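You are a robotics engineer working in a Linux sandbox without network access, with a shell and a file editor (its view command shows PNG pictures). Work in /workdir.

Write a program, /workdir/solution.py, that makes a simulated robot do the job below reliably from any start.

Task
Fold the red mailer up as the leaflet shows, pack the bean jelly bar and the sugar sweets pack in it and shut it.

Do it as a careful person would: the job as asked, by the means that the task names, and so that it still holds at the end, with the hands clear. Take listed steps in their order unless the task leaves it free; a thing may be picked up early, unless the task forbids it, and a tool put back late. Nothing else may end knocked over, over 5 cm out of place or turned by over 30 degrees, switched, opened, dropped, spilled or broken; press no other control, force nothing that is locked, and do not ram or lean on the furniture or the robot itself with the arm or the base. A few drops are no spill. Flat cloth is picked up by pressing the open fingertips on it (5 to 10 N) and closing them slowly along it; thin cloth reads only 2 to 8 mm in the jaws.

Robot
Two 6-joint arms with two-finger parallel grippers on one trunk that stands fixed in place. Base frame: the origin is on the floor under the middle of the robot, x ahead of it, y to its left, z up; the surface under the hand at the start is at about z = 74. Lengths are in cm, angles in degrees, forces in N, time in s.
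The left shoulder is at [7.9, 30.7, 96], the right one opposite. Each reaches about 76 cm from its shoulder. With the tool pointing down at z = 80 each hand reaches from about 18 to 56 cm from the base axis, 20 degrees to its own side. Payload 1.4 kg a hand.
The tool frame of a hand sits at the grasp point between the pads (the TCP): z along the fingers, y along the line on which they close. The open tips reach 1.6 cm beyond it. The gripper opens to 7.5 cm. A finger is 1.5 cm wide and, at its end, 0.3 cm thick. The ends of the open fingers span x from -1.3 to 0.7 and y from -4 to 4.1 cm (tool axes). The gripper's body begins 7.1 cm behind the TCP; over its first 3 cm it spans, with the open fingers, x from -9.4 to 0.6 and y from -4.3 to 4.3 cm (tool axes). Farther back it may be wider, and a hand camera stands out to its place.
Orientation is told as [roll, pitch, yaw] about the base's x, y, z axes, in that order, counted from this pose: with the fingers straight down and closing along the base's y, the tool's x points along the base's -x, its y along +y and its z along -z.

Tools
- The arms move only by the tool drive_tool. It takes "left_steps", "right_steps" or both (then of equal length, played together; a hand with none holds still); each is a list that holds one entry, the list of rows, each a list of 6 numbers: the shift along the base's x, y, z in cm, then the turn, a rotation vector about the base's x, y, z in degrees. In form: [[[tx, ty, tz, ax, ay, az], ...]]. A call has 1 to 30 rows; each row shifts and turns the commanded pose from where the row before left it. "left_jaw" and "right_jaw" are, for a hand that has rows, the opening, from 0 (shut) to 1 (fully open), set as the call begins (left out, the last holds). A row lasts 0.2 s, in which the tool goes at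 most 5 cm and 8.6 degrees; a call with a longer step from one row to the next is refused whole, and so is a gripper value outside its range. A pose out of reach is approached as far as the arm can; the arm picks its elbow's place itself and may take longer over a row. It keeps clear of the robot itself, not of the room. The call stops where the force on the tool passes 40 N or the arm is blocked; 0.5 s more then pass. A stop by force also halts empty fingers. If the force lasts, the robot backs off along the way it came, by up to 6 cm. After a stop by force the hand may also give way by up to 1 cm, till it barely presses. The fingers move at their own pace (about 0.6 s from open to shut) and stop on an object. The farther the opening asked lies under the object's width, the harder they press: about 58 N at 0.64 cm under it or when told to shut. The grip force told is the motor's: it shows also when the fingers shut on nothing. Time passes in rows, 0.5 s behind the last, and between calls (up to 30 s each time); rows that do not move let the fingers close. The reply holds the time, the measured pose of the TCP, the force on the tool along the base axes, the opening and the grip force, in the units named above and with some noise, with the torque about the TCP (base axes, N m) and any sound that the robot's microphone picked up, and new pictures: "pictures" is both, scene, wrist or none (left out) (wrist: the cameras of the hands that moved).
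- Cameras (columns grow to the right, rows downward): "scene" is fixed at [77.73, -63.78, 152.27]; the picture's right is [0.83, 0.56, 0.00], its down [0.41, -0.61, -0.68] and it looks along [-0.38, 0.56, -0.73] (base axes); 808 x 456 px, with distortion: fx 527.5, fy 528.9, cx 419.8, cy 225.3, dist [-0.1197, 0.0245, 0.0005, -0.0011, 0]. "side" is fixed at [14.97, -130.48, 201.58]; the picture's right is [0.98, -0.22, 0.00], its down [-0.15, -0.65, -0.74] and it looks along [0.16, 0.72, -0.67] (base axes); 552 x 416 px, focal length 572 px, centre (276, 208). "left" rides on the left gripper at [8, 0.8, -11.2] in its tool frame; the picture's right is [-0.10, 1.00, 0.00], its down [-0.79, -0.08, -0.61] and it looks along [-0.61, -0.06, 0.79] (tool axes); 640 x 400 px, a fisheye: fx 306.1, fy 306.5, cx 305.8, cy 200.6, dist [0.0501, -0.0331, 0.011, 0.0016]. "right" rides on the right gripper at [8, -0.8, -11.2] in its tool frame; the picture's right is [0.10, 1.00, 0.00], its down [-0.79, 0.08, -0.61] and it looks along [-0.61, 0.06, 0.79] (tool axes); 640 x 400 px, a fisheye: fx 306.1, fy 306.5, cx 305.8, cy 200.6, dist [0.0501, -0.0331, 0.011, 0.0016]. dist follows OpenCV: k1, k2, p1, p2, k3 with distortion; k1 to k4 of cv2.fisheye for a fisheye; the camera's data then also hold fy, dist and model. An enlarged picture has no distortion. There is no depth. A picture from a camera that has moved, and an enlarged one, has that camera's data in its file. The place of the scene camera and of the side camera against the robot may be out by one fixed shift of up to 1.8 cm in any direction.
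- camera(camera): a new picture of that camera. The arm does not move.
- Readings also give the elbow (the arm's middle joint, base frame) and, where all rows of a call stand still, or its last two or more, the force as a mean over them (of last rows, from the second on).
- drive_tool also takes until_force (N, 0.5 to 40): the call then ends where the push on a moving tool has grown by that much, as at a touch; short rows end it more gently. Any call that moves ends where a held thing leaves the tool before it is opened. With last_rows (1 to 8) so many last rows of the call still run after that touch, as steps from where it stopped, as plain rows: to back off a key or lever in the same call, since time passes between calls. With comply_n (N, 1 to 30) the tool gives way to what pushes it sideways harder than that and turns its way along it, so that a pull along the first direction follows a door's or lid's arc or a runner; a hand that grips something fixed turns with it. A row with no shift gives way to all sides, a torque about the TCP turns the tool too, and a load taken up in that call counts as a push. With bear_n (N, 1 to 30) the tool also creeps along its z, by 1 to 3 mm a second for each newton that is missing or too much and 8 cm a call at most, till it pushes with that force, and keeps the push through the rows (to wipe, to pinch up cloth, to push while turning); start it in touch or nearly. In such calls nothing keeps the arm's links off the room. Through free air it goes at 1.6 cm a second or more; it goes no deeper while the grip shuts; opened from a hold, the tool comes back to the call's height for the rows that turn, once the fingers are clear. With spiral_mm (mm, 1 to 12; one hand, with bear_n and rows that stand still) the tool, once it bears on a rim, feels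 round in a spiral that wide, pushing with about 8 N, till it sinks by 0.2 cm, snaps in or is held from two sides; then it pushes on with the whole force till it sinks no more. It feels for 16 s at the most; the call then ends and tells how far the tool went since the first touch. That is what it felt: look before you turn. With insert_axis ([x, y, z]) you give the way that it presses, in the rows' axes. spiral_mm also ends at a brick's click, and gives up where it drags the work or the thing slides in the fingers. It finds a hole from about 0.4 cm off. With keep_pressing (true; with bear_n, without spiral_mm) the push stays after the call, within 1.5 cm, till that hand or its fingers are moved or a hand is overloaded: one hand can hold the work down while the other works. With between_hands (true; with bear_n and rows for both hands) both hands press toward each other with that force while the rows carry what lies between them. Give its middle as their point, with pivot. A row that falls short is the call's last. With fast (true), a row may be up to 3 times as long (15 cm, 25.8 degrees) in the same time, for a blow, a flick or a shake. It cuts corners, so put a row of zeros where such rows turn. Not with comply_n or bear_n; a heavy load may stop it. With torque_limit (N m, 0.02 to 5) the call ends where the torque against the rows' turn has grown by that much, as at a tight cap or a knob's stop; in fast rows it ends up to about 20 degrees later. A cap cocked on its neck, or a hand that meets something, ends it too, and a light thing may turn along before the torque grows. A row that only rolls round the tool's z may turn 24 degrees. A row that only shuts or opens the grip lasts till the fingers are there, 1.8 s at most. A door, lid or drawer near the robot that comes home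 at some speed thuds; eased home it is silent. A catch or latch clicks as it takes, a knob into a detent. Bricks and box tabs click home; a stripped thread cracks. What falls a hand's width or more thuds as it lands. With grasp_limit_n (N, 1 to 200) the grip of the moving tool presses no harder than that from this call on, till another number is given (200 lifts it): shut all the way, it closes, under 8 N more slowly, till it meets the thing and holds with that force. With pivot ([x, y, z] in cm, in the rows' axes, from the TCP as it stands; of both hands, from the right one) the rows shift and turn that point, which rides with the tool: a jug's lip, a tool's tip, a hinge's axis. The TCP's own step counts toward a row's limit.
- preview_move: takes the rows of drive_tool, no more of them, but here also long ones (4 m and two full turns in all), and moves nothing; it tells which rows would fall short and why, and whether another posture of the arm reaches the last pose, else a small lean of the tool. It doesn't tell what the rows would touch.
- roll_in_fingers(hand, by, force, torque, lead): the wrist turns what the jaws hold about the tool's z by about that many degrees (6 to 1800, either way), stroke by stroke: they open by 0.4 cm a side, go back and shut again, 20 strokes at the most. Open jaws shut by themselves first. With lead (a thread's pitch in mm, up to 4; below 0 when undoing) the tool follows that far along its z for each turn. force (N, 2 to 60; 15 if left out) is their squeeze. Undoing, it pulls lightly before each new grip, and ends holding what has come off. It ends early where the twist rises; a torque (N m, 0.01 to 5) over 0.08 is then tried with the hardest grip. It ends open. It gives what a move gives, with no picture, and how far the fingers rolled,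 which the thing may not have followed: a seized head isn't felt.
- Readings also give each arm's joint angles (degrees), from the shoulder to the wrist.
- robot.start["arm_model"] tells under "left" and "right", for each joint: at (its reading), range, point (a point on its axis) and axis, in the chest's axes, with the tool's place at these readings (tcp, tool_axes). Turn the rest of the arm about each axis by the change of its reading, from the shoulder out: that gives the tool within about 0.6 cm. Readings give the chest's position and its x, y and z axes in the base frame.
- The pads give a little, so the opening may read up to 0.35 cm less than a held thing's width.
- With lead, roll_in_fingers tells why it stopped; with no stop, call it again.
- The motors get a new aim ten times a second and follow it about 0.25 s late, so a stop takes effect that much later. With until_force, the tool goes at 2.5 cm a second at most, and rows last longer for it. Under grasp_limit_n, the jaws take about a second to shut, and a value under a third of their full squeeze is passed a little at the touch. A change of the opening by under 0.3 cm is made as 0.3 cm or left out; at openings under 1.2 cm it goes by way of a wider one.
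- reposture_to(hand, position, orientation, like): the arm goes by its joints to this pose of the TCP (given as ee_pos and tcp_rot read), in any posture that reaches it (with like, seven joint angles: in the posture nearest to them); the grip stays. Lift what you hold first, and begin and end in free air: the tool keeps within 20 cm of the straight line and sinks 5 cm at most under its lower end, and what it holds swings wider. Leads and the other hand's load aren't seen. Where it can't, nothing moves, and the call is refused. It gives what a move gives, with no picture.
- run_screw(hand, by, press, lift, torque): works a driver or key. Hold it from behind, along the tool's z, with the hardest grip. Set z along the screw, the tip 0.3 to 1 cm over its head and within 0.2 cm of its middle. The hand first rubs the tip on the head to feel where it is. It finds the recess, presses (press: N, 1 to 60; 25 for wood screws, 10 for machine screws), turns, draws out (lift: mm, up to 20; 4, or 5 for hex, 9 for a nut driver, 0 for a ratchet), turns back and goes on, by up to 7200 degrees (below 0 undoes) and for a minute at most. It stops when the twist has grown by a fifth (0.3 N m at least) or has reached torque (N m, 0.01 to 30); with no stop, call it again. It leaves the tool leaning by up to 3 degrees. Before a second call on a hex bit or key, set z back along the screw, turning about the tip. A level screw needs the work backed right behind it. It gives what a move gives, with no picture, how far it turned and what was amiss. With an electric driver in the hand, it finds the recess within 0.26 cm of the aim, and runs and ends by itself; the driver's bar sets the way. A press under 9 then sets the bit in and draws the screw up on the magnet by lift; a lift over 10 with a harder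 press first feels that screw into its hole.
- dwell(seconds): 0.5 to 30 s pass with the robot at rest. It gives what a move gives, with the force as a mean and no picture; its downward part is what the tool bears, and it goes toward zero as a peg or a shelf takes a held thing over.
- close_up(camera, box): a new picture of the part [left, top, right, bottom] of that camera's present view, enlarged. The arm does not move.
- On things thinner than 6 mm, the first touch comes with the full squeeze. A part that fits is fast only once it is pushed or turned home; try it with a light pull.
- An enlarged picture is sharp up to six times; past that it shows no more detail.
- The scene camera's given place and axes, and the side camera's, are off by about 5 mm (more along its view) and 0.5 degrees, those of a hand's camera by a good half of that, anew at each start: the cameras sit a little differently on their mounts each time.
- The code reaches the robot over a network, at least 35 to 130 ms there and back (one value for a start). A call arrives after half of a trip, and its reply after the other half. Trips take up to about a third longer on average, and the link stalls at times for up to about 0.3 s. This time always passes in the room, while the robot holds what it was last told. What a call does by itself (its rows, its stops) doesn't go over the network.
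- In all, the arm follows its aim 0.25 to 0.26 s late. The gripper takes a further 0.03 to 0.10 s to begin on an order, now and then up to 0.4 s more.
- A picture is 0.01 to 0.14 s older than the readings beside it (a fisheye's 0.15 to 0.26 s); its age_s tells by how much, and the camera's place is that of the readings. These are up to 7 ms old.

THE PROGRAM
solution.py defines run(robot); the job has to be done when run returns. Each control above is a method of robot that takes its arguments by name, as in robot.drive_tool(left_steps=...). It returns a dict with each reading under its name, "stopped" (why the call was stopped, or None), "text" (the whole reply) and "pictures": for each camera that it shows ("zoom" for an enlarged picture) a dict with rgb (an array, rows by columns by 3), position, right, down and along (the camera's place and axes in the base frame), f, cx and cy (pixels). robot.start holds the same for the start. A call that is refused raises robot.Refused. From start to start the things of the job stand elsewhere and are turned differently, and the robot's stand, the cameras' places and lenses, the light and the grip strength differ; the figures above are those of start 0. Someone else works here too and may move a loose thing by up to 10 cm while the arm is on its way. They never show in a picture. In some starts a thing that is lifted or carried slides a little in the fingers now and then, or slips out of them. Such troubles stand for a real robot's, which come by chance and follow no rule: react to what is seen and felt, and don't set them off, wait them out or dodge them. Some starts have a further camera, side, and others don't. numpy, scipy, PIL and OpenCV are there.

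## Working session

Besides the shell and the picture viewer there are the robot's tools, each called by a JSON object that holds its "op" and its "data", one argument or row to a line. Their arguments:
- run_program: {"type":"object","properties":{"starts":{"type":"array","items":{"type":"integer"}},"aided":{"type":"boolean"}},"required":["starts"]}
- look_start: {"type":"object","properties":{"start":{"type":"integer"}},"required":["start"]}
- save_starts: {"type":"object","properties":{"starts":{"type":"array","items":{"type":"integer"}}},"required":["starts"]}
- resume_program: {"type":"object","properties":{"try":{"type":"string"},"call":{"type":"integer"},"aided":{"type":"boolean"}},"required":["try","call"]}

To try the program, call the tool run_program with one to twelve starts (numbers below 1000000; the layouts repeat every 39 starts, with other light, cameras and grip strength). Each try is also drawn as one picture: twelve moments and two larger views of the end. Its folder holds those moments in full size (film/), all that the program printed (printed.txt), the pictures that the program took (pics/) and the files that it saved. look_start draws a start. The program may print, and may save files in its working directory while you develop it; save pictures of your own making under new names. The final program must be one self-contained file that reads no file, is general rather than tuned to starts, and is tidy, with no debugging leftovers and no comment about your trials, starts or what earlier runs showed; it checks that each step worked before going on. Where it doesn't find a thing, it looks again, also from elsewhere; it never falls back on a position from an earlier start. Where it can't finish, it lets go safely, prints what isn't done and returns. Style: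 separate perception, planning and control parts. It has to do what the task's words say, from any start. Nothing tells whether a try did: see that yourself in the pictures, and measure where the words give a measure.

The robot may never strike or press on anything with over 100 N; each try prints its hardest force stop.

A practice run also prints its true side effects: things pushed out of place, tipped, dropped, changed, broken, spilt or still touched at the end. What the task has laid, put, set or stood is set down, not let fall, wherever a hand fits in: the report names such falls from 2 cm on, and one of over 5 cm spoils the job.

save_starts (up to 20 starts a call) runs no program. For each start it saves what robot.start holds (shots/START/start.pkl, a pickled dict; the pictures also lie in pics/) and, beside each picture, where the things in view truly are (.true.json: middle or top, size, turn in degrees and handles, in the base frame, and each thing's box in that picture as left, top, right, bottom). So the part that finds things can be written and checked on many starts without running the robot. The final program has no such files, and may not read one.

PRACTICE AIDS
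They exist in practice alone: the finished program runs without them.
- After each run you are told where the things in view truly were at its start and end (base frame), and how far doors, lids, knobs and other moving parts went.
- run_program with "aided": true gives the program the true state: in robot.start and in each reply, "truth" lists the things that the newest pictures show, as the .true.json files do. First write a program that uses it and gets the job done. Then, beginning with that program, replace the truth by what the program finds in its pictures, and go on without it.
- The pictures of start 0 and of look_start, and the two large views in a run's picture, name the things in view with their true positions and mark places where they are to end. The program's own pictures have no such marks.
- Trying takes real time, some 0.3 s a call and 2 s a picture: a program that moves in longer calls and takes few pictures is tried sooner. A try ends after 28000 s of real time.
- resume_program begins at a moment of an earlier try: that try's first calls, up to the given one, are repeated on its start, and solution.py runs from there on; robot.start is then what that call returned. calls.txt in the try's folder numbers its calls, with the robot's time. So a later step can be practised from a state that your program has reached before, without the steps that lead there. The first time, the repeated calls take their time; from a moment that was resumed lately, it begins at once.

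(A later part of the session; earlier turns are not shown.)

```bash
cd /workdir/dev; cat f_plan.py
```

```text
# ----------------------------------------------------------------------------
# Planning: goals and routes. They are written for the right hand in the
# mailer's frame and mirrored for the left one. Moments are in N cm.
# ----------------------------------------------------------------------------
WANTED_ROOM = 2.5
OPENING = 7.5
GRASP = vec(0.0, 0.0, 0.0)
BALL, BALL_RADIUS = vec(0.0, 0.0, 1.15), 0.45
NOTHING = (0.0, 0.0, 0.0)
FRONTWARD = (0.0, -1.0, 0.0)
CREASE_SET = (0.0, 20.0, 34.0, 100.0, 170.0), (0.0, 5.0, 14.0, 54.0, 90.0)
YIELD = {"front": 44.0, "back": 44.0, "lid": 40.0, "tuck": 38.0, "side": 22.0, "wing": 13.0, "ear": 12.0}
OTHER = {"left": "right", "right": "left"}
TAG = {"left": "L", "right": "R"}

TURNING_SPOT, PIVOT, TURNING_ROOM = vec(36.5, 0.0, TABLE + CARD), vec(0.0, 5.7, CARD), 63.5
BLANK_POSE = on_table(39.0, -7.0, 54.0)
LOWERING_POSE = on_table(34.0, -9.0, 35.0)
BENDING_POSE = on_table(36.0, 0.0, -55.0)
TRAY_POSE = on_table(39.0, 0.0, 0.0)
SHUTTING_POSE = on_table(39.0, -2.0, 30.0)


class Goal:
    """A true pose of the tool, and the force and moment that a point of the tool is to give there."""

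    def __init__(self, pose, force=NOTHING, point=TIP, moment=NOTHING):
        self.pose, self.point = pose, point
        self.force, self.moment = np.asarray(force, float), np.asarray(moment, float)

    def shifted(self, shift):
        return Goal(frame(None, shift) @ self.pose, point=self.point)

    def raised(self, height):
        return self.shifted(height * EZ)

    def drawn_back(self, distance):
        return self.shifted(-distance * self.pose[:3, 2])

    def giving(self, force=NOTHING, moment=NOTHING, point=None):
        return Goal(self.pose, force, self.point if point is None else point, moment)

    def from_behind(self, distance):
        return [self.drawn_back(distance), self]


class Stage:
    """The frame of the mailer or of one of its panels, with x towards one hand's own side."""

    def __init__(self, pose, side):
        self.sign = -MIRROR[side]
        self.axes, self.origin = pose[:3, :3] * [self.sign, 1.0, 1.0], pose[:3, 3]

    def goal(self, place, along, camera, point=TIP, force=NOTHING):
        """The goal that brings a point of the tool to a place, with its fingers and its camera in given directions."""
        R = tool_axes(self.axes @ along, self.axes @ camera)
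        point = point * [1.0, self.sign, 1.0]
        return Goal(frame(R, self.origin + self.axes @ place - R @ point), self.axes @ force, point)


def hovering(side, place, yaw, lean=0.0, towards=0.0):
    """The left hand at a place, turned, and with its fingers leaning towards a heading; mirrored for the right."""
    m = MIRROR[side]
    R = rotvec(lean * vec(sind(m * towards), -cosd(m * towards), 0.0)) @ rotvec(m * yaw * EZ) @ TOOL_DOWN
    return Goal(frame(R, vec(*place) * (1.0, m, 1.0)))


def parked(side):
    return hovering(side, (30.0, 32.0, 97.0), -50.0, 22.0, -60.0)


def tuning_views(side):
    return [hovering(side, *view) for view in (
        ((28, 14, 90), -30), ((35, 8, 87), -100, 20, -90), ((42, 10, 88), -75, 35, -10),
        ((38, 2, 86), 20, 30, -60), ((30, 5, 85), 30, 10, 60), ((30, 20, 86), -40, 25, -120))]


def lookouts(side):
    return [hovering(side, *view) for view in (
        ((46, 36, 100), 10, 25, 10), ((48, 22, 102), -10, 30, 0), ((33, 44, 98), 20), ((38, 16, 104), -20))]


class Room:
    """What one arm has to keep clear of: the table, the mailer, other things, the trunk and the other arm."""

    def __init__(self, estimate, side, gap, other, obstacles):
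        self.side, self.gap, self.other, self.obstacles = side, gap, other, obstacles
        self.estimate, self.frames = estimate, estimate.frames()

    def at(self, tool):
        balls = robot_balls(self.side, tool, self.gap)
        return min(card_gap(balls, self.frames, PANELS), trunk_gap(balls), ball_gap(balls, self.other) / 2,
                   np.min(balls[:, 2] - balls[:, 3]) - TABLE, self.estimate.joints_for(self.side, tool)[1] / 2 + 1.0,
                   *(box_gap(balls, low, high) for low, high in self.obstacles))

    def shortfall(self, poses, worst):
        """By how much a way along joint paths comes nearer to things than is wanted, or than its ends are."""
        q = [backward(self.side, pose)[0] for pose in poses]
        path = [forward(self.side, a + (b - a) * s)[0] for a, b in zip(q, q[1:])
                for s in np.linspace(0, 1, 3 + int(np.abs(b - a).max() / 5))]
        ends = [(self.at(pose), pose[:3, 3]) for pose in (poses[0], poses[-1])]
        short = 0.0
        for tool in path:
            wanted = min(WANTED_ROOM, *(room + 0.25 * np.linalg.norm(tool[:3, 3] - p) for room, p in ends))
            short = max(short, wanted - self.at(tool))
            if short >= worst:
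                break
        return short

    def way(self, start, goal):
        random = np.random.default_rng(0)
        best, least = [], self.shortfall([start, goal.pose], np.inf)
        for attempt in range(150):
            if least < 0.2 + 0.005 * attempt:
                break
            shares = [random.uniform(0.2, 0.8)] if attempt % 3 == 0 else random.uniform((0, 0.6), (0.4, 1))
            vias = []
            for share in shares:
                via = blend(blend(start, goal.pose, share), parked(self.side).pose, random.uniform(0, 1) ** 2)
                shift = random.normal((0.0, MIRROR[self.side], 1.5), 1.0) * (1.5 + attempt / 40)
                vias.append(frame(None, shift) @ via)
            short = self.shortfall([start, *vias, goal.pose], least)
            if short < least:
                best, least = vias, short
        return [Goal(via) for via in best] + [goal]


def slack_of(estimate, side, goals):
    """The degrees that the joints have to spare at some goals; less where the hand comes near the trunk."""
    return min(min(estimate.joints_for(side, goal.pose)[1], 4.0 * trunk_gap(robot_balls(side, goal.pose, OPENING)))
               for goal in goals)


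def pose_error(pose, target):
    """How far, and by how many degrees, a pose on the table is off a target."""
    return np.linalg.norm(pose[:2, 3] - target[:2, 3]), abs(wrap(heading(pose[:3, 0]) - heading(target[:3, 0])))


# -- the things to pack
def nearer_hand(pose):
    return "left" if pose[1, 3] > 0.0 else "right"


def in_the_way(item, pose, blank):
    """Whether an item lies where the blank is going to be drawn, turned and folded."""
    points = item.outline(pose)
    if np.min(np.hypot(points[:, 0] - 38.5, points[:, 1])) < 32.0:
        return True
    centres = drag_centres(blank)
    return any(np.min(beyond_panel(name, apply(inverse(blank), points - centre + centres[0]))) < 2.0
               for centre in centres for name in NAMES)


def spot_aside(item, side, blank):
    """A place for an item, lengthwise before a shoulder and clear of the blank."""
    spots = [flat_pose(x, y * MIRROR[side], TABLE, 180.0 * (side == "right"))
             for y in (39.0, 43.0, 47.0) for x in (44.0, 49.0, 39.0)]
    return next((spot for spot in spots if not in_the_way(item, spot, blank)), spots[-2])


def item_grip(pose, side, lean):
    return Stage(pose, side).goal((0.0, 0.0, 0.45), (-lean, 0.0, -1.0), EX)


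def best_grip(estimate, side, pose, most):
    """The item's pose, or its pose turned end for end, and the lean at which it is reached best; None if too far."""
    grips = [(turned, lean) for turned in (pose, nudged(pose, 0.0, 0.0, 180.0)) for lean in np.arange(0.0, most, 0.15)]
    slacks = [slack_of(estimate, side, item_grip(turned, side, lean).from_behind(5.0)) for turned, lean in grips]
    best = max(range(len(grips)), key=lambda k: min(slacks[k], 12.0) - grips[k][1])
    return grips[best] if slacks[best] > 5.0 else None


def rake_route(estimate, side, item, pose):
    """The open fingertips set down behind an item that is too far to grip, and draw it nearer."""
    centre, across = pose[:3, 3], pose[:3, 1]
    inward = across * np.sign(across @ (ARM_ROOT[side] - centre))
    routes = []
    for lean in (0.3, 0.5, 0.7, 0.9, 1.1):
        R = tool_axes(-lean * inward - EZ, inward)
        behind = centre - inward * (item.size[1] / 2 + 1.3 + 1.6 * lean) + 0.7 * EZ
        goal = Goal(frame(R, behind - R @ TIP))
        routes.append([goal.shifted(4.0 * EZ + 2.0 * inward), goal.raised(2.0), goal,
                       goal.shifted(10.0 * inward).giving(1.5 * inward), goal.shifted(9.0 * inward),
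                       goal.shifted(9.0 * inward + 5.0 * EZ)])
    return max(routes, key=lambda route: min(slack_of(estimate, side, route), 8.0))


def bed_in_tray(pose, item):
    """Where an item is laid. The bar goes under the upright lid, so its hand leans forward."""
    y, tilt = (3.8, 24.0) if item is BAR else (-2.4, -1.0)
    return pose @ frame(None, (0.0, y, CARD)) @ turn_about(vec(0.0, -item.size[1] / 2, 0.0), EX * tilt)


def packing_route(pose, side, item, lean):
    """Low beside the tray, up, over its side wall, and down to just above the item's bed."""
    goal, stage = item_grip(bed_in_tray(pose, item), side, lean), Stage(pose, side)
    forward_by = 2.8 if item is BAR else 0.0
    return [goal.shifted(stage.axes @ (x, -forward_by, z)) for x, z in ((22.0, 1.5), (21.0, 7.6), (0.0, 7.6))] + [
        goal.raised(0.6)]


# -- the flat blank
def drag_centres(pose):
    """The way of the blank's pivot to the turning spot; it first comes nearer, away from what stands behind it."""
    start = apply(pose, PIVOT)
    nearer = start - EX * np.clip(apply(pose, OUTLINE)[:, 0].max() - TURNING_ROOM, 0.0, 20.0)
    return [*np.linspace(start, nearer, 3, endpoint=False), *np.linspace(nearer, TURNING_SPOT, 6)]


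def drag_stroke(pose):
    """Places of the blank's pivot and turns about it for the next stroke towards its working pose."""
    start, end = apply(pose, PIVOT), apply(BLANK_POSE, PIVOT)
    turn = wrap(heading(BLANK_POSE[:3, 0]) - heading(pose[:3, 0]))
    turn += np.clip(turn, -5.0, 5.0)
    shares = np.linspace(0.0, 1.0, 9)
    if abs(turn) > 25.0 and np.linalg.norm(start - TURNING_SPOT) > 3.0:
        return drag_centres(pose), 0.0 * shares
    if abs(turn) > 62.0:
        return list(np.linspace(start, TURNING_SPOT, 9)), np.sign(turn) * 60.0 * (shares - 0.5)
    return [start + (end - start) * max(2.0 * s - 1.0, 0.0) for s in shares], turn * (shares - 0.5)


def lined_up(pose):
    """Whether the blank lies at its working pose, where its side flap will rise clear of the robot's beam."""
    shift, turn = pose_error(pose, BLANK_POSE)
    corner = apply(panel_frames(pose, {"floor": 28.0})["innerL"], (-INNER_END, -6.05, 0.0))
    return shift < 2.5 and turn < 6.0 and corner[0] > BEAM[1][0] + 0.8


def drag_route(estimate, side, centres, turns):
    """Shut fingertips press on the blank, as far from its pivot as there is card, and take it along."""
    arms = [MIRROR[side] * (rotvec(EZ * turn) @ EY) for turn in turns]
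    radii = np.arange(19.0, 5.0, -1.0)
    flat = apply(inverse(estimate.pose), centres[0] + np.outer(radii, arms[0]))
    radius = radii[np.argmax(np.min([beyond_panel(name, flat) for name in NAMES], axis=0) < -1.3)]
    spots = [centre + radius * arm for centre, arm in zip(centres, arms)]
    pulls = [3.2 * unit(b - a) for a, b in zip(spots, spots[1:])]
    routes = []
    for lean in (0.3, 0.5, 0.7):
        goals = [Stage(flat_pose(*spot, -90.0), side).goal(NOTHING, (-lean, lean - 0.2, -1.0), (0.8, -0.6, 0.0))
                 for spot in spots]
        routes.append([goals[0], goals[0].giving(-5.0 * EZ)]
                      + [goal.giving(pull - 5.0 * EZ) for goal, pull in zip(goals, pulls[:1] + pulls)])
    return max(routes, key=lambda route: min(slack_of(estimate, side, route), 10.0))


# -- creases
def set_after(angle):
    """The angle that a crease springs back to from a bend."""
    return float(np.interp(angle, *CREASE_SET))


def strain(angle, rest):
    """The share of its yield moment that a crease gives at an angle."""
    bend = max(float(np.interp(rest, *CREASE_SET[::-1])), rest + 20.0)
    return float(np.clip((angle - rest) / (bend - rest), 0.0, 1.0))


def named(side, name):
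    """The true name of a panel that the right hand's plans name so."""
    return name[:-1] + {"L": "R", "R": "L"}[name[-1]] if side == "left" and name[-1] in "LR" else name


def own_frames(side, angles, **changes):
    """The panels in the mailer's frame as the right hand's plans see them."""
    return panel_frames(np.eye(4), {**{named(side, name): angle for name, angle in angles.items()}, **changes})


class Flap:
    """A flap that is taken up by its free edge with the outer pad of the open hand."""

    def __init__(self, stage, hinge, outward, length, strength, camera, gap):
        self.stage, self.hinge, self.outward, self.camera = stage, vec(*hinge), outward, camera
        self.length, self.load, self.gap = length, strength / length, gap

    def goal(self, angle, lean, depth=0.0, inward=0.0, upward=0.0, short=0.0):
        """The tip on the edge, or on the face at a depth from the edge."""
        along = -sind(lean) * self.outward - cosd(lean) * EZ
        place = self.hinge + (self.length - depth) * (cosd(angle) * self.outward + sind(angle) * EZ)
        pad = TIP + EY * self.gap / 2 * np.sign(np.cross(along, self.camera) @ self.outward)
        return self.stage.goal(place + short * self.outward, along, self.camera, pad,
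                               upward * EZ - inward * self.outward)

    def pushed(self, angle, lean, depth, across, along):
        """A goal with forces across the flap and along it towards its crease."""
        return self.goal(angle, lean, depth, along * cosd(angle) + across * sind(angle),
                         across * cosd(angle) - along * sind(angle))

    def catch(self, squeeze, lean):
        """Press on the table and slide against the flat edge."""
        return [self.goal(0, lean, 0, 0, -6, 1.2), self.goal(0, lean, 0, 2, -6), self.goal(0, lean, 0, squeeze + 1, -5)]

    def lift(self, squeeze, lean, top):
        """Take the edge up by friction, pushing along the card all the way."""
        return [self.pushed(a, lean, 0, 0.3 + self.load * strain(a, 0.0), squeeze * np.interp(a, (30, 60), (1.0, 0.5)))
                for a in np.linspace(0.0, top, 8)]

    def wedge(self):
        """The hand leans far out and brings its tip in under the raised edge, just above the table."""
        return [self.goal(0.0, 45.0, depth).raised(z) for depth, z in ((-2.0, 4.0), (-2.0, 0.65), (3.0, 0.65))]

    def leaned_on(self, angle, load=1.0):
        """The tip on the flap's face; past upright it pushes so that the card does not slide on the table."""
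        along = 2.5 * min(1.0, np.tan(np.radians(165.0 - max(angle, 120.0)))) * np.interp(angle, (90.0, 120.0), (0.0, 1.0))
        depth = np.interp(angle, (90.0, 140.0), (3.0, 2.2))
        return self.pushed(angle, np.interp(angle, (90.0, 120.0), (45.0, 42.0)), depth, 2.6 * load, along * load)


class Push:
    """The shut fingertips take a flap round its crease, pressing on a spot of its outer face."""

    def __init__(self, hinge, spot, strength, keys, touched=None):
        """Keys are rows of (angle, lean in x, lean in y, bearing of the hand's camera)."""
        self.hinge, self.spot, self.keys, self.touched = hinge, vec(*spot, 0.0), np.array(keys), touched or hinge
        panel = PANELS[hinge]
        self.force = strength / np.linalg.norm(np.cross(self.spot - panel.point, panel.axis))

    def goal(self, pose, side, angles, angle, load=0.0):
        flap = own_frames(side, angles, **{self.hinge: angle})[self.touched]
        x, y, bearing = (np.interp(angle, self.keys[:, 0], self.keys[:, k]) for k in (1, 2, 3))
        along = vec(x, y, -1.0)
        overhang = np.tan(np.arcsin(np.clip(-unit(along) @ flap[:3, 2], 0.0, 0.7)))
        place = apply(flap, self.spot - (BALL_RADIUS + 2.3 * overhang) * EZ)
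        return Stage(pose, side).goal(place, along, (sind(bearing), -cosd(bearing), 0.0), BALL,
                                      load * self.force * flap[:3, 2])


# -- holds that keep the mailer in place
def hold_on_back_wall(pose, side):
    return Stage(pose, side).goal((4.0, 12.0, CARD), (-0.8, -0.68, -1.0), (1.0, -0.14, 0.0))


def hold_on_floor(pose, side):
    return Stage(pose, side).goal((4.15, -0.8, CARD), (-0.15, 0.42, -1.0), (-0.36, -0.93, 0.0))


def hold_at_ears(pose, side, out):
    """The fingertips on the floor with the ends of both ears between them."""
    return Stage(pose, side).goal((EAR_X + out, 0.5, CARD), (0.0, 0.62, -1.0), FRONTWARD, TIP + 0.5 * EX)


def hold_behind(pose, side):
    """The fingertips on the table as a stop behind the back wall."""
    return Stage(pose, side).goal((3.0, HALF_DEPTH + 0.8, 0.0), (-0.8, -0.35, -1.0), EX)


# -- front wall, back wall and ears
EAR_PUSH = {
    "front": Push("front_earR", (14.9, -9.8), YIELD["ear"],
                  [(-15, -0.1, 0.35, -62), (70, -0.7, 0.31, -48), (156, -1.04, -0.05, -55)]),
    "back": Push("back_earR", (14.9, 9.8), YIELD["ear"],
                 [(-15, -0.9, -0.07, -33), (70, -1.0, 0.1, -62), (156, -1.0, 0.65, -80)])}
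WALL_PUSH = {
    "front": Push("front", (9.0, -11.6), 16.0, [(40, -0.5, 0.35, 90), (100, -0.5, 0.2, 90)]),
    "back": Push("back", (12.8, 17.0), 14.0, [(40, -0.9, -0.07, -33), (100, -0.9, 0.1, -45)], "wingR")}


def floor_flap(pose, side, front=0.0):
    """The floor and the front wall as one flap."""
    length = np.hypot(2 * HALF_DEPTH + WALL * cosd(front), WALL * sind(front))
    return Flap(Stage(pose, side), (2.6, HALF_DEPTH, 0.0), -EY, length, YIELD["back"], -EX, OPENING)


def front_grip(pose, side, floor, front, load=0.0):
    """The grip on the front wall. Under load it bears the back crease on the table while the front one bends."""
    wall = panel_frames(pose, {"floor": floor, "front": front})["front"]
    goal = Stage(wall, side).goal((3.2, -10.9, CARD / 2), EY, EX, GRASP)
    foot = apply(inverse(goal.pose) @ pose, PANELS["back"].point)
    return goal.giving(-load * YIELD["front"] / (2 * HALF_DEPTH * cosd(min(floor, 60.0))) * EZ, point=foot)


def within_reach(floor, front):
    """Angles that put the grip on the front wall at the same place, with the hand no steeper than the arm allows."""
    excess = max(floor + front - 80.0, 0.0) * (floor > 20.0)
    return floor + 0.32 * excess, front - 1.32 * excess


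def lowering_route(pose, side, floor, front):
    """The raised floor is brought down by its front wall, which stays upright, so that the lid comes up."""
    lifted, lowered = frame(None, 0.4 * EZ) @ pose, frame(None, 0.4 * EZ) @ LOWERING_POSE
    route = [front_grip(blend(lifted, lowered, s), side, *within_reach(floor + (52.0 - floor) * s, front))
             for s in (0.0, 0.25, 0.5, 0.75, 1.0)]
    return route + [front_grip(LOWERING_POSE, side, 52.0 * (1.0 - s), max(10.0 + 80.0 * s, front), 1.0)
                    for s in (0.1, 0.25, 0.5, 0.75, 1.0)]


def sliding_route(start, end, side, front, load):
    return [front_grip(blend(start, end, s), side, 0.0, front, load) for s in (0.25, 0.5, 0.75, 1.0)]


# -- side walls
def side_flap(pose, side):
    return Flap(Stage(pose, side), (HALF_WIDTH, -1.0, 0.0), EX, INNER_END - HALF_WIDTH, YIELD["side"], FRONTWARD, 3.6)


def curling_route(pose, side):
    """From the lifted edge the pad bends the inner wall up a little more, then lets it down."""
    pad = TIP - EY * side_flap(pose, side).gap / 2
    return [Stage(pose, side).goal((x, -1.0, z), (-sind(lean), 0.0, -cosd(lean)), FRONTWARD, pad, force)
            for x, z, lean, force in ((22.0, 5.2, 18.0, (-5.5, 0.0, -2.5)), (20.8, 5.8, 24.0, (-4.5, 0.0, -3.0)),
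                                      (23.0, 4.5, 30.0, NOTHING), (25.3, 2.5, 35.0, NOTHING))]


def under_side(pose, side, x, z, force=NOTHING):
    """The outer fingertip at a place under the side flap, the hand leaning far out."""
    return Stage(pose, side).goal((x, -1.0, z), (-1.15, 0.15, -1.0), FRONTWARD, TIP - EY * OPENING / 2, force)


def raise_side(pose, side, outer, rim, load):
    flap = panel_frames(np.eye(4), {"outerR": outer, "rimR": rim + 8.0 * load})
    x, _, z = apply(flap["innerR"], (INNER_X + 1.4, 0.0, 0.0))
    return under_side(pose, side, x, z, 2.8 * load * flap["outerR"][:3, 2])


def roll_over(pose, side, outer, rim, inner, reach, lean, force=NOTHING, gap=OPENING):
    """The inner fingertip turns the inner wall over while the other finger comes to back the outer wall."""
    frames = panel_frames(np.eye(4), {"outerR": outer, "rimR": rim, "innerR": inner})
    spot = apply(frames["innerR"], (INNER_X + reach, -1.0, 0.0))
    thickness = np.interp(outer + rim + inner, (150.0, 200.0), (0.3, 0.0))
    corner = 0.5 * np.interp(outer + rim + inner, (100.0, 150.0, 210.0, 260.0), (0.0, 1.0, 1.0, 0.0))
    point = TIP + vec(corner, gap / 2 + thickness, 0.0)
    return Stage(pose, side).goal(spot, (-sind(lean), 0.55, -cosd(lean)), FRONTWARD, point, force)


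def rolling_routes(pose, side, outer, rim, inner):
    """The goals that push a raised side upright, and the goals, with their gaps, that bend it over the ears."""
    if rim + inner > 85.0:
        return ([behind_side(pose, side, a, 55.0, OPENING, push)
                 for a, push in ((outer - 12.0, 0.0), (max(outer, 70.0), 2.5), (89.0, 4.5))],
                [(behind_side(pose, side, 90.0, lean, gap, 4.5), gap) for lean, gap in ((35.0, 5.2), (12.0, 3.6))])
    up = [roll_over(pose, side, a, rim + b, inner + b / 3, 4.3, lean, (-push, 0.0, 0.0)) for a, b, lean, push in (
        (outer - 7.0, 0, 45, 0.0), (max(outer, 60.0), 4, 45, 1.0), (75, 6, 45, 1.2), (85, 8, 40, 1.2))]
    return up, [(roll_over(pose, side, a, max(b, rim + 8.0), max(c, inner + 3.0), reach, lean, (-x, 0.0, -z), gap), gap)
                for a, b, c, reach, lean, x, z, gap in (
                    (87, 0, 0, 3.5, 30, 2.0, 0.8, OPENING), (90, 45, 11, 3.4, 15, 2.8, 3.2, OPENING),
                    (90, 68, 13, 3.2, 5, 2.0, 4.3, OPENING), (90, 85, 15, 3.0, 0, 1.2, 5.0, 5.7),
                    (90, 90, 28, 2.8, 0, 0.7, 5.5, 3.8))]


def behind_side(pose, side, outer, lean, gap, push):
    """The outer fingertip on the outer wall of a side that is doubled already, with the inner one above it."""
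    wall = panel_frames(np.eye(4), {"outerR": outer})["outerR"]
    return Stage(pose, side).goal(apply(wall, (HALF_WIDTH + 4.3, -0.6, 0.0)), (-sind(lean), 0.55, -cosd(lean)),
                                  FRONTWARD, TIP - EY * gap / 2, push * wall[:3, 2])


def straddle(pose, side, z, gap=0.9, down=0.0):
    """The fingers on both sides of a side wall, the outer one along its face, with their tips at a height."""
    place = (HALF_WIDTH + CARD / 2 - gap / 2, -0.3, z)
    return Stage(pose, side).goal(place, (0.0, 0.55, -1.0), FRONTWARD, TIP + 0.5 * EX, -down * EZ)


# -- the lid
WING_PUSH = Push("wingR", (13.7, 19.6), YIELD["wing"],
                 [(-15, -2.0, -0.05, -47), (80, -1.5, 0.3, -27), (168, -0.3, 1.67, -41)])
TUCK_PUSH = Push("tuck", (1.0, TUCK_Y + 3.5), YIELD["tuck"], [(30, -0.25, 0.4, 35), (108, -0.37, 1.2, 70)])
PINCH = 4.7


def tuck_grip(pose, side, angles, load=0.0, **changes):
    """The grip on the tuck flap. Under load it bends the flap's crease and bears down through the lid."""
    tuck = panel_frames(pose, {**angles, **changes})["tuck"]
    goal = Stage(tuck, side).goal((3.0, TUCK_END - 2.0, CARD / 2), (-0.95, -1.0, 0.0), EX, GRASP)
    crease = apply(inverse(goal.pose) @ tuck, (0.0, TUCK_Y, CARD / 2))
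    return goal.giving(pose[:3, :3] @ vec(0.0, 1.2, -4.0) * load, 30.0 * load * pose[:3, 0], crease)


def tuck_force(flap, tuck, reach, tuck_moment, lid_moment):
    """The force on a spot of the tuck flap that loads its crease and the lid's as told."""
    across, lid = tuck_moment / reach, TUCK_Y - LID_Y
    along = (lid_moment - across * (reach + lid * cosd(tuck))) / (lid * sind(tuck))
    return across * flap[:3, 2] + along * flap[:3, 1]


def on_tuck_face(pose, side, angles, lid, tuck, lid_load):
    """The shut fingertips on the tuck flap draw the lid down."""
    flap = panel_frames(pose, {**angles, "lid": lid, "tuck": tuck})["tuck"]
    force = tuck_force(flap, tuck, 3.5, YIELD["tuck"] * strain(tuck, angles["tuck"]), lid_load * YIELD["lid"])
    return TUCK_PUSH.goal(pose, side, {**angles, "lid": lid}, tuck).giving(force)


def on_tuck_edge(pose, side, angles, lid, tuck, load):
    """The flank of the shut fingers on the tuck flap's edge bends it and leaves the lid as it is."""
    flap = own_frames(side, angles, lid=lid, tuck=tuck)["tuck"]
    return Stage(pose, side).goal(apply(flap, (-2.0, TUCK_END, 0.0)), (-0.25, -0.05, -1.0), EX, vec(0.0, -0.55, 0.1),
                                  tuck_force(flap, tuck, TUCK_END - TUCK_Y, 26.0 * load, 0.0))


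def pinch_tuck(pose, side, angles, lid, tuck, load):
    """The lower fingertip holds the tuck flap in, with the upper one over the lid."""
    flap, lean = own_frames(side, angles, lid=lid, tuck=tuck)["tuck"], max(lid, 56.0) - 31.0
    force = tuck_force(flap, tuck, 4.0, 26.0 * load, max(lid - angles["lid"], 0.0))
    return Stage(pose, side).goal(apply(flap, (-2.0, TUCK_Y + 4.0, 0.0)), (-0.08, sind(lean), -cosd(lean)), EX,
                                  TIP + EY * PINCH / 2, force)


def on_lid(pose, side, angles, lid, y, down):
    """The upper fingertip presses the lid home while the lower one swings out over the front wall."""
    lean = np.interp(lid, (70.0, 80.0, 90.0), (39.0, 16.0, 4.0))
    return Stage(pose, side).goal(apply(own_frames(side, angles, lid=lid)["lid"], (-2.0, y, 0.0)),
                                  (-0.08, sind(lean), -cosd(lean)), EX, TIP - EY * PINCH / 2,
                                  (0.0, 1.5 * (lid < 80), -down))
```

```bash
cd /workdir/dev; sed -n 330,410p i_job.py; cat g_hands.py h_eyes.py
```

```text
        """Take the mailer back to its place by its front wall, if it has wandered."""
        shift, turn = pose_error(self.pose, TRAY_POSE)
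        if shift > 3.5 or turn > 8.0:
            self.free_hands()
            side = "left" if self.pose[1, 3] > 4.0 else "right"
            self.grip_card(side, lambda: front_grip(self.pose, side, 0.0, self.angle("front")))
            self.slide_home(side, self.pose, self.angle("front"))

    def fold_walls(self):
        self.persist("bend the back crease", self.raise_floor, lambda: self.angle("floor") > 62.0, 5)
        self.persist("bend the front crease", self.raise_front,
                     lambda: self.angle("floor") < 5.0 and self.angle("front") > 65.0 and self.angle("back") > 35.0)

    # -- ears
    def hold_floor(self, side):
        self.recentre()
        self.press(side, hold_on_floor)

    def straighten(self, side, wall):
        """Push a wall upright, where it then all but stays."""
        short, top = {"front": (12.0, 91.0), "back": (5.0, 86.0)}[wall]

        def goal(angle, load=0.0):
            return WALL_PUSH[wall].goal(self.pose, side, self.estimate.angles, angle, load)

        self.come_to(side, 0.0, lambda: goal(self.angle(wall) - short).from_behind(5.0))
        route = map(goal, np.linspace(self.angle(wall), top, 4), (0.2, 0.5, 0.7, 0.8))
        self.hands.move({side: list(route)}, 1.2, hold=2)
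        self.hands.move({side: goal(70.0).from_behind(5.0)[::-1]}, 1.5)
        self.expect(side, 5.0, **{wall: top - 5.0})

    def fold_ear(self, side, wall):
        self.hold_floor(OTHER[side])
        if wall == "back" and self.angle("back") < 68.0:
            self.straighten(side, "back")
        self.expect(side, 7.0, **{wall: self.angle(wall) - 5.0})
        self.fold(side, EAR_PUSH[wall], 148.0, 6.0, 18.0)

    def fold_ears(self):
        for side in SIDES:
            for wall in ("front", "back"):
                self.persist(f"fold the {side} {wall} ear in", lambda _: self.fold_ear(side, wall),
                             lambda: self.angle(wall + "_earR", side) > 60.0)

    # -- side walls
    def edge_height(self, side):
        return apply(own_frames(side, self.estimate.angles)["innerR"], (INNER_END, 0.0, 0.0))[2]

    def lift_side(self, side, count):
        """Curl the side flap's edge up, get a finger under it and bend its outer wall up."""
        hands = self.hands
        self.hold_floor(OTHER[side])
        if self.edge_height(side) < 0.95:
            squeeze = 7.0 + 0.7 * count
            self.come_to(side, side_flap(self.pose, side).gap,
                         lambda: [side_flap(self.pose, side).catch(squeeze, 13.0)[0].raised(z) for z in (9.0, 0.7)])
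            flap = side_flap(self.pose, side)
            catch, curl = flap.catch(squeeze, 13.0), curling_route(self.pose, side)
            for route, step in ((catch[:1], 0.5), (catch[1:], 0.5), (flap.lift(squeeze, 13.0, 22.0), 0.6),
                                (curl[:2], 0.6), (curl[2:], 1.0)):
                hands.move({side: route}, step, hold=1)
            self.expect(side, 7.0, rimR=13.0)
            hands.move({side: under_side(self.pose, side, 26.0, 2.0)}, 1.5, {side: OPENING})
        self.come_to(side, OPENING, lambda: [under_side(self.pose, side, x, z) for x, z in ((26.0, 2.0), (25.3, 0.7))])
        if self.edge_height(side) < 0.95:
            return
        pose = self.pose
        hands.move({side: [under_side(pose, side, 23.5, 0.7), under_side(pose, side, 19.2, 0.7, (-2.0, 0.0, 0.0))]},
                   0.8, hold=1)
        rim = self.angle("rimR", side)
        up = [raise_side(pose, side, a, rim, 1.0) for a in (10.0, 25.0, 40.0, 55.0, 70.0, 82.0, 92.0, 92.0)]
        hands.move({side: up[:4]}, 0.8)
        hands.push(side, up[4:], 3.0)
        hands.dwell(20)
        down = [raise_side(pose, side, a, rim, load) for a, load in ((75.0, 0.6), (55.0, 0.2), (35.0, 0.0))]
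        hands.move({side: down + [down[-1].drawn_back(9.0)]}, 1.5, hold=1)
        self.expect(side, 7.0, outerR=46.0, rimR=rim + 2.0)
        self.eyes.look(side, **{named(side, "outerR"): 0.0})

    def clamp_ears(self, side):
        """Pinch the ends of two ears together and press them on the floor: that keeps both walls upright."""


# ----------------------------------------------------------------------------
# Control: moves to true poses, with a lead for the force to push with and for the joints' friction
# ----------------------------------------------------------------------------
JOINT_FRICTION = vec(0.2, 0.65, 0.3, 0.35, 0.35, 0.3)
JOINT_LIMITS = JOINT_RANGE[:, 0] + (2, 2, FOREARM_BEND + 8, 3, 3, 2), JOINT_RANGE[:, 1] - (2, 2, 2, 3, 3, 2)
SAG = 0.7


class Mishap(Exception):
    """A move went wrong; its step may be tried again."""


class GiveUp(Exception):
    """A step cannot be done."""


def row_between(a, b):
    return np.r_[b[:3, 3] - a[:3, 3], turn_of(b[:3, :3] @ a[:3, :3].T)]


class Hands:
    def __init__(self, robot, estimate):
        self.robot, self.estimate, self.reply = robot, estimate, robot.start
        self.sent, self.rest, self.lead, self.slip = {}, {}, {}, {}
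        self.clicks = 0
        for side in SIDES:
            self.anchor(side)

    def anchor(self, side, sag=0.0):
        self.sent[side] = frame(None, -sag * EZ) @ read_pose(self.reply, side)
        self.rest[side] = backward(side, self.sent[side])[0]
        self.lead[side], self.slip[side] = np.zeros(6), np.zeros(6)

    def trim(self, side):
        """In free air: book a hand's standing error, so that the following moves make up for it."""
        error = row_between(forward(side, np.clip(self.rest[side], *JOINT_LIMITS))[0], read_pose(self.reply, side))
        if np.linalg.norm(error[:3]) > 0.55 or np.linalg.norm(error[3:]) > 1.5:
            sent = self.sent[side]
            self.sent[side] = frame(rotvec(error[3:]) @ sent[:3, :3], sent[:3, 3] + error[:3])
            self.wait([side])

    def joints(self, side):
        return backward(side, read_pose(self.reply, side))[0]

    def pose(self, side):
        return self.estimate.tool(side, self.joints(side))

    def aim(self, side):
        return self.estimate.tool(side, self.rest[side])

    def gap(self, side):
        return self.reply[side + "_finger_gap"]

    def balls(self, side):
        return robot_balls(side, self.pose(side), self.gap(side))

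    def move(self, routes, step=1.0, jaws=None, by_joints=False, hold=0, **options):
        """Move each hand through its goals, all in step, by so many cm a row."""
        routes = {side: route if isinstance(route, list) else [route] for side, route in routes.items()}
        states = {side: [(self.rest[side], self.lead[side], self.slip[side])] for side in routes}
        for leg in zip(*routes.values()):
            ways = {side: self.way(side, states[side][-1], goal, by_joints) for side, goal in zip(routes, leg)}
            count = max(self.rows_needed(side, way, step) for side, way in ways.items())
            for side, way in ways.items():
                for k in range(count):
                    q, lead = way((k + 1) / count)
                    before, _, slip = states[side][-1]
                    states[side].append((q, lead, np.clip(slip + 2.0 * (q - before), -JOINT_FRICTION, JOINT_FRICTION)))
        self.send({side: rows[1:] + rows[-1:] * hold for side, rows in states.items()}, jaws or {}, options)

    def way(self, side, state, goal, by_joints):
        q0, lead0, _ = state
        q1 = self.estimate.joints_for(side, goal.pose)[0]
        lead1 = joint_lead(side, q1, goal.force, goal.point, goal.moment)
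        start = self.estimate.tool(side, q0)

        def at(s):
            q = q0 + (q1 - q0) * s if by_joints else self.estimate.joints_for(side, blend(start, goal.pose, s))[0]
            return q, lead0 + (lead1 - lead0) * s
        return at

    @staticmethod
    def rows_needed(side, way, step):
        poses = [forward(side, sum(way(s)))[0] for s in np.linspace(0, 1, 7)]
        rows = np.array([row_between(a, b) for a, b in zip(poses, poses[1:])])
        turn = min(6.5, 4.0 * step)
        need = max(np.linalg.norm(rows[:, :3], axis=1).max() / step, np.linalg.norm(rows[:, 3:], axis=1).max() / turn)
        return max(1, int(np.ceil(6 * need - 0.01)))

    def send(self, states, jaws, options):
        poses = {side: [forward(side, np.clip(sum(state), *JOINT_LIMITS))[0] for state in rows]
                 for side, rows in states.items()}
        total = len(next(iter(states.values())))
        for begin in range(0, total, 30):
            end = min(begin + 30, total)
            call = dict(options)
            for side in states:
                chain = [self.sent[side]] + poses[side][begin:end]
                call[side + "_steps"] = [[row_between(a, b).tolist() for a, b in zip(chain, chain[1:])]]
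                if side in jaws:
                    call[side + "_jaw"] = float(np.clip(jaws[side] / OPENING, 0.0, 1.0))
                self.sent[side] = chain[-1]
                self.rest[side], self.lead[side], self.slip[side] = states[side][end - 1]
            self.reply = self.robot.drive_tool(**call)
            self.clicks += "click" in self.reply["text"]
            trouble = self.reply["stopped"] or ("out of reach" in self.reply["text"] and "out of reach")
            if trouble:
                for side in states:
                    self.anchor(side, SAG)
                if self.reply["stopped"] and len(states) == 1:
                    self.bear_again(OTHER[next(iter(states))])
                raise Mishap(trouble)

    def bear_again(self, side):
        """A stop takes the lead off the resting hand too; give it back."""
        rest, lead, slip = self.rest[side], self.lead[side], self.slip[side]
        self.anchor(side, SAG)
        if np.any(lead):
            start = self.rest[side]
            self.send({side: [(start + (rest - start) * s, lead * s, slip * s) for s in np.linspace(0.2, 1.0, 5)]}, {}, {})

    def give(self, side, point):
        """How far a point of the tool moves for a newton of lead along each axis."""
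        q = self.joints(side)
        here = apply(forward(side, q)[0], point)
        return np.column_stack([apply(forward(side, q + joint_lead(side, q, axis, point))[0], point) - here
                                for axis in np.eye(3)])

    def miss(self, side, goal):
        return apply(goal.pose, goal.point) - apply(self.pose(side), goal.point)

    def behind(self, side, goal):
        """The newtons that a push lacks, told by how far its point trails the goal."""
        way = unit(goal.force)
        return float(way @ self.miss(side, goal) / (way @ self.give(side, goal.point) @ way))

    def push(self, side, route, spare):
        """Push through goals one at a time, mending the planned force by up to some newtons as the card answers."""
        extra = 0.0
        for goal in route:
            extra = float(np.clip(extra, -np.linalg.norm(goal.force), spare))
            self.move({side: goal.giving(goal.force + extra * unit(goal.force))})
            extra += 0.6 * self.behind(side, goal)

    def steer(self, side, route, spare):
        """Go through goals one at a time, mending the planned force in any direction to keep the point on them."""
        extra = np.zeros(3)
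        for goal in route:
            extra = unit(extra) * min(np.linalg.norm(extra), spare)
            self.move({side: goal.giving(goal.force + extra)}, 0.8, hold=1)
            extra = extra + 0.6 * np.linalg.solve(self.give(side, goal.point), self.miss(side, goal))

    def travel(self, side, goal, gap=None, obstacles=()):
        """Go through free air to a goal, round whatever is in the way."""
        gap = self.gap(side) if gap is None else gap
        room = Room(self.estimate, side, max(gap, self.gap(side)), self.balls(OTHER[side]), obstacles)
        self.move({side: room.way(self.aim(side), goal)}, 4.0, {side: gap}, by_joints=True, hold=2)
        self.trim(side)

    def carry(self, side, goal):
        """Go in a straight line, turning the way that the joints allow."""
        start, end = self.rest[side], self.estimate.joints_for(side, goal.pose)[0]
        route = [Goal(frame(self.estimate.tool(side, start + (end - start) * s)[:3, :3],
                            blend(self.aim(side), goal.pose, s)[:3, 3])) for s in (0.25, 0.5, 0.75)]
        self.move({side: route + [goal]}, 2.5, hold=1)

    def wait(self, sides, rows=2, jaws=None, **options):
        states = {side: [(self.rest[side], self.lead[side], self.slip[side])] * rows for side in sides}
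        self.send(states, jaws or {}, options)

    def dwell(self, seconds):
        for begun in range(0, seconds, 30):
            self.reply = self.robot.dwell(seconds=min(30, seconds - begun))

    def grip(self, side, force, rows=3):
        self.wait([side], rows, {side: 0.0}, grasp_limit_n=force)

    def open(self, side, gap):
        self.wait([side], 3, {side: gap}, grasp_limit_n=200)

    def bear(self, side, force):
        """Bear down with another force."""
        self.move({side: Goal(self.aim(side), -force * EZ)}, 0.5, hold=2)

    def ease(self, side):
        """Take the lead off a hand and return where it stands."""
        here = Goal(self.pose(side))
        self.move({side: here})
        return here

    def settle(self, *sides, tries=2):
        """Take out what friction or a load has left of the way."""
        for _ in range(tries):
            off = [side for side in sides
                   if np.linalg.norm(apply(self.pose(side), TIP) - apply(self.aim(side), TIP)) > 0.15]
            if not off:
                return
            for side in off:
                self.slip[side] = self.slip[side] + np.clip(self.rest[side] - self.joints(side), -1.0, 1.0)
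            self.wait(off)


# ----------------------------------------------------------------------------
# Looking: takes the pictures and keeps the estimate and the items' places up to date
# ----------------------------------------------------------------------------
class Eyes:
    def __init__(self, robot, hands, estimate):
        self.robot, self.hands, self.estimate = robot, hands, estimate
        self.fixed = {name: Picture(data) for name, data in robot.start["pictures"].items() if name not in SIDES}
        self.places, self.locked = {}, {"floor"}

    def view(self, camera):
        return View(camera, self.robot.camera(camera=camera)["pictures"][camera], self.hands.reply)

    def enlarged(self, camera):
        """The part of a fixed camera's view that the mailer is in."""
        picture = self.fixed[camera]
        points = placed(self.estimate.frames(), RING_PANEL, RING_POINT)[0]
        pixels = picture.project(np.vstack([points + 6.0 * way for way in (EX, EY, EZ, -EX, -EY)]))
        size = vec(picture.width, picture.height)
        span = size * min(1.0, np.max(np.ptp(pixels, axis=0) / size))
        low = np.clip((pixels.min(0) + pixels.max(0) - span) / 2, 0.0, size - span)
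        reply = self.robot.close_up(camera=camera, box=[int(value) for value in (*low, *(low + span))])
        return View(camera, reply["pictures"]["zoom"], self.hands.reply)

    def update(self, views, silhouettes, starts):
        """Fit the estimate from the best of some steps, or leave it as it is if the result does not match."""
        estimate = self.estimate
        before = estimate.pose, estimate.angles, estimate.tune, estimate.cov
        (step, _), start = max(((silhouettes.climb(start, estimate.doubts()), start) for start in starts),
                               key=lambda climb: climb[0][1])
        estimate.pose, estimate.angles = estimate.moved(start)
        if estimate.fit(views, step - start) > 0.35 and Silhouettes(estimate, views).misfit() < 0.25:
            return True
        estimate.pose, estimate.angles, estimate.tune, estimate.cov = before
        return False

    def look(self, *sides, **rival):
        """See how the mailer stands. Rival angles are tried as well as the expected ones."""
        views = [self.enlarged(camera) for camera in self.fixed] + [self.view(side) for side in sides]
        loose = [name not in self.locked for name in NAMES] & (self.estimate.doubts()[3:] < 2.0)
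        self.estimate.loosen(np.r_[0.6, 0.6, 2.0, 1.5 * loose])
        change = np.r_[0.0, 0.0, 0.0, [rival.get(name, angle) - angle for name, angle in self.estimate.angles.items()]]
        starts = [0.0 * change] + [change] * bool(rival)
        if not self.update(views, Silhouettes(self.estimate, views), starts):
            self.search((12.0, 12.0), 45.0)

    def search(self, reach, turn):
        """Seek the mailer with all cameras, so far from where it is thought to be."""
        views = [self.view(camera) for camera in (*self.fixed, *SIDES)]
        self.estimate.expect_at(self.estimate.pose, 2.0, 8.0)
        silhouettes = Silhouettes(self.estimate, views)
        if not self.update(views, silhouettes, [silhouettes.search(reach, turn)]):
            raise Mishap("the mailer is not seen")

    def tune(self, side):
        """Learn an arm's errors from its camera's view of the resting blank."""
        self.estimate.fit([self.view(side)], 0.0 * GRAIN, 9)

    def find(self, item, cameras, centre=(48.0, 0.0), reach=54.0, like_enough=0.66):
        """The item's pose as the first of some cameras that sees it tells, or None."""
        for camera in cameras:
            likeness, pose = find_item(item, self.estimate, self.view(camera), centre, reach)
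            if likeness > like_enough:
                self.places[item] = pose
                return pose
        return None
```

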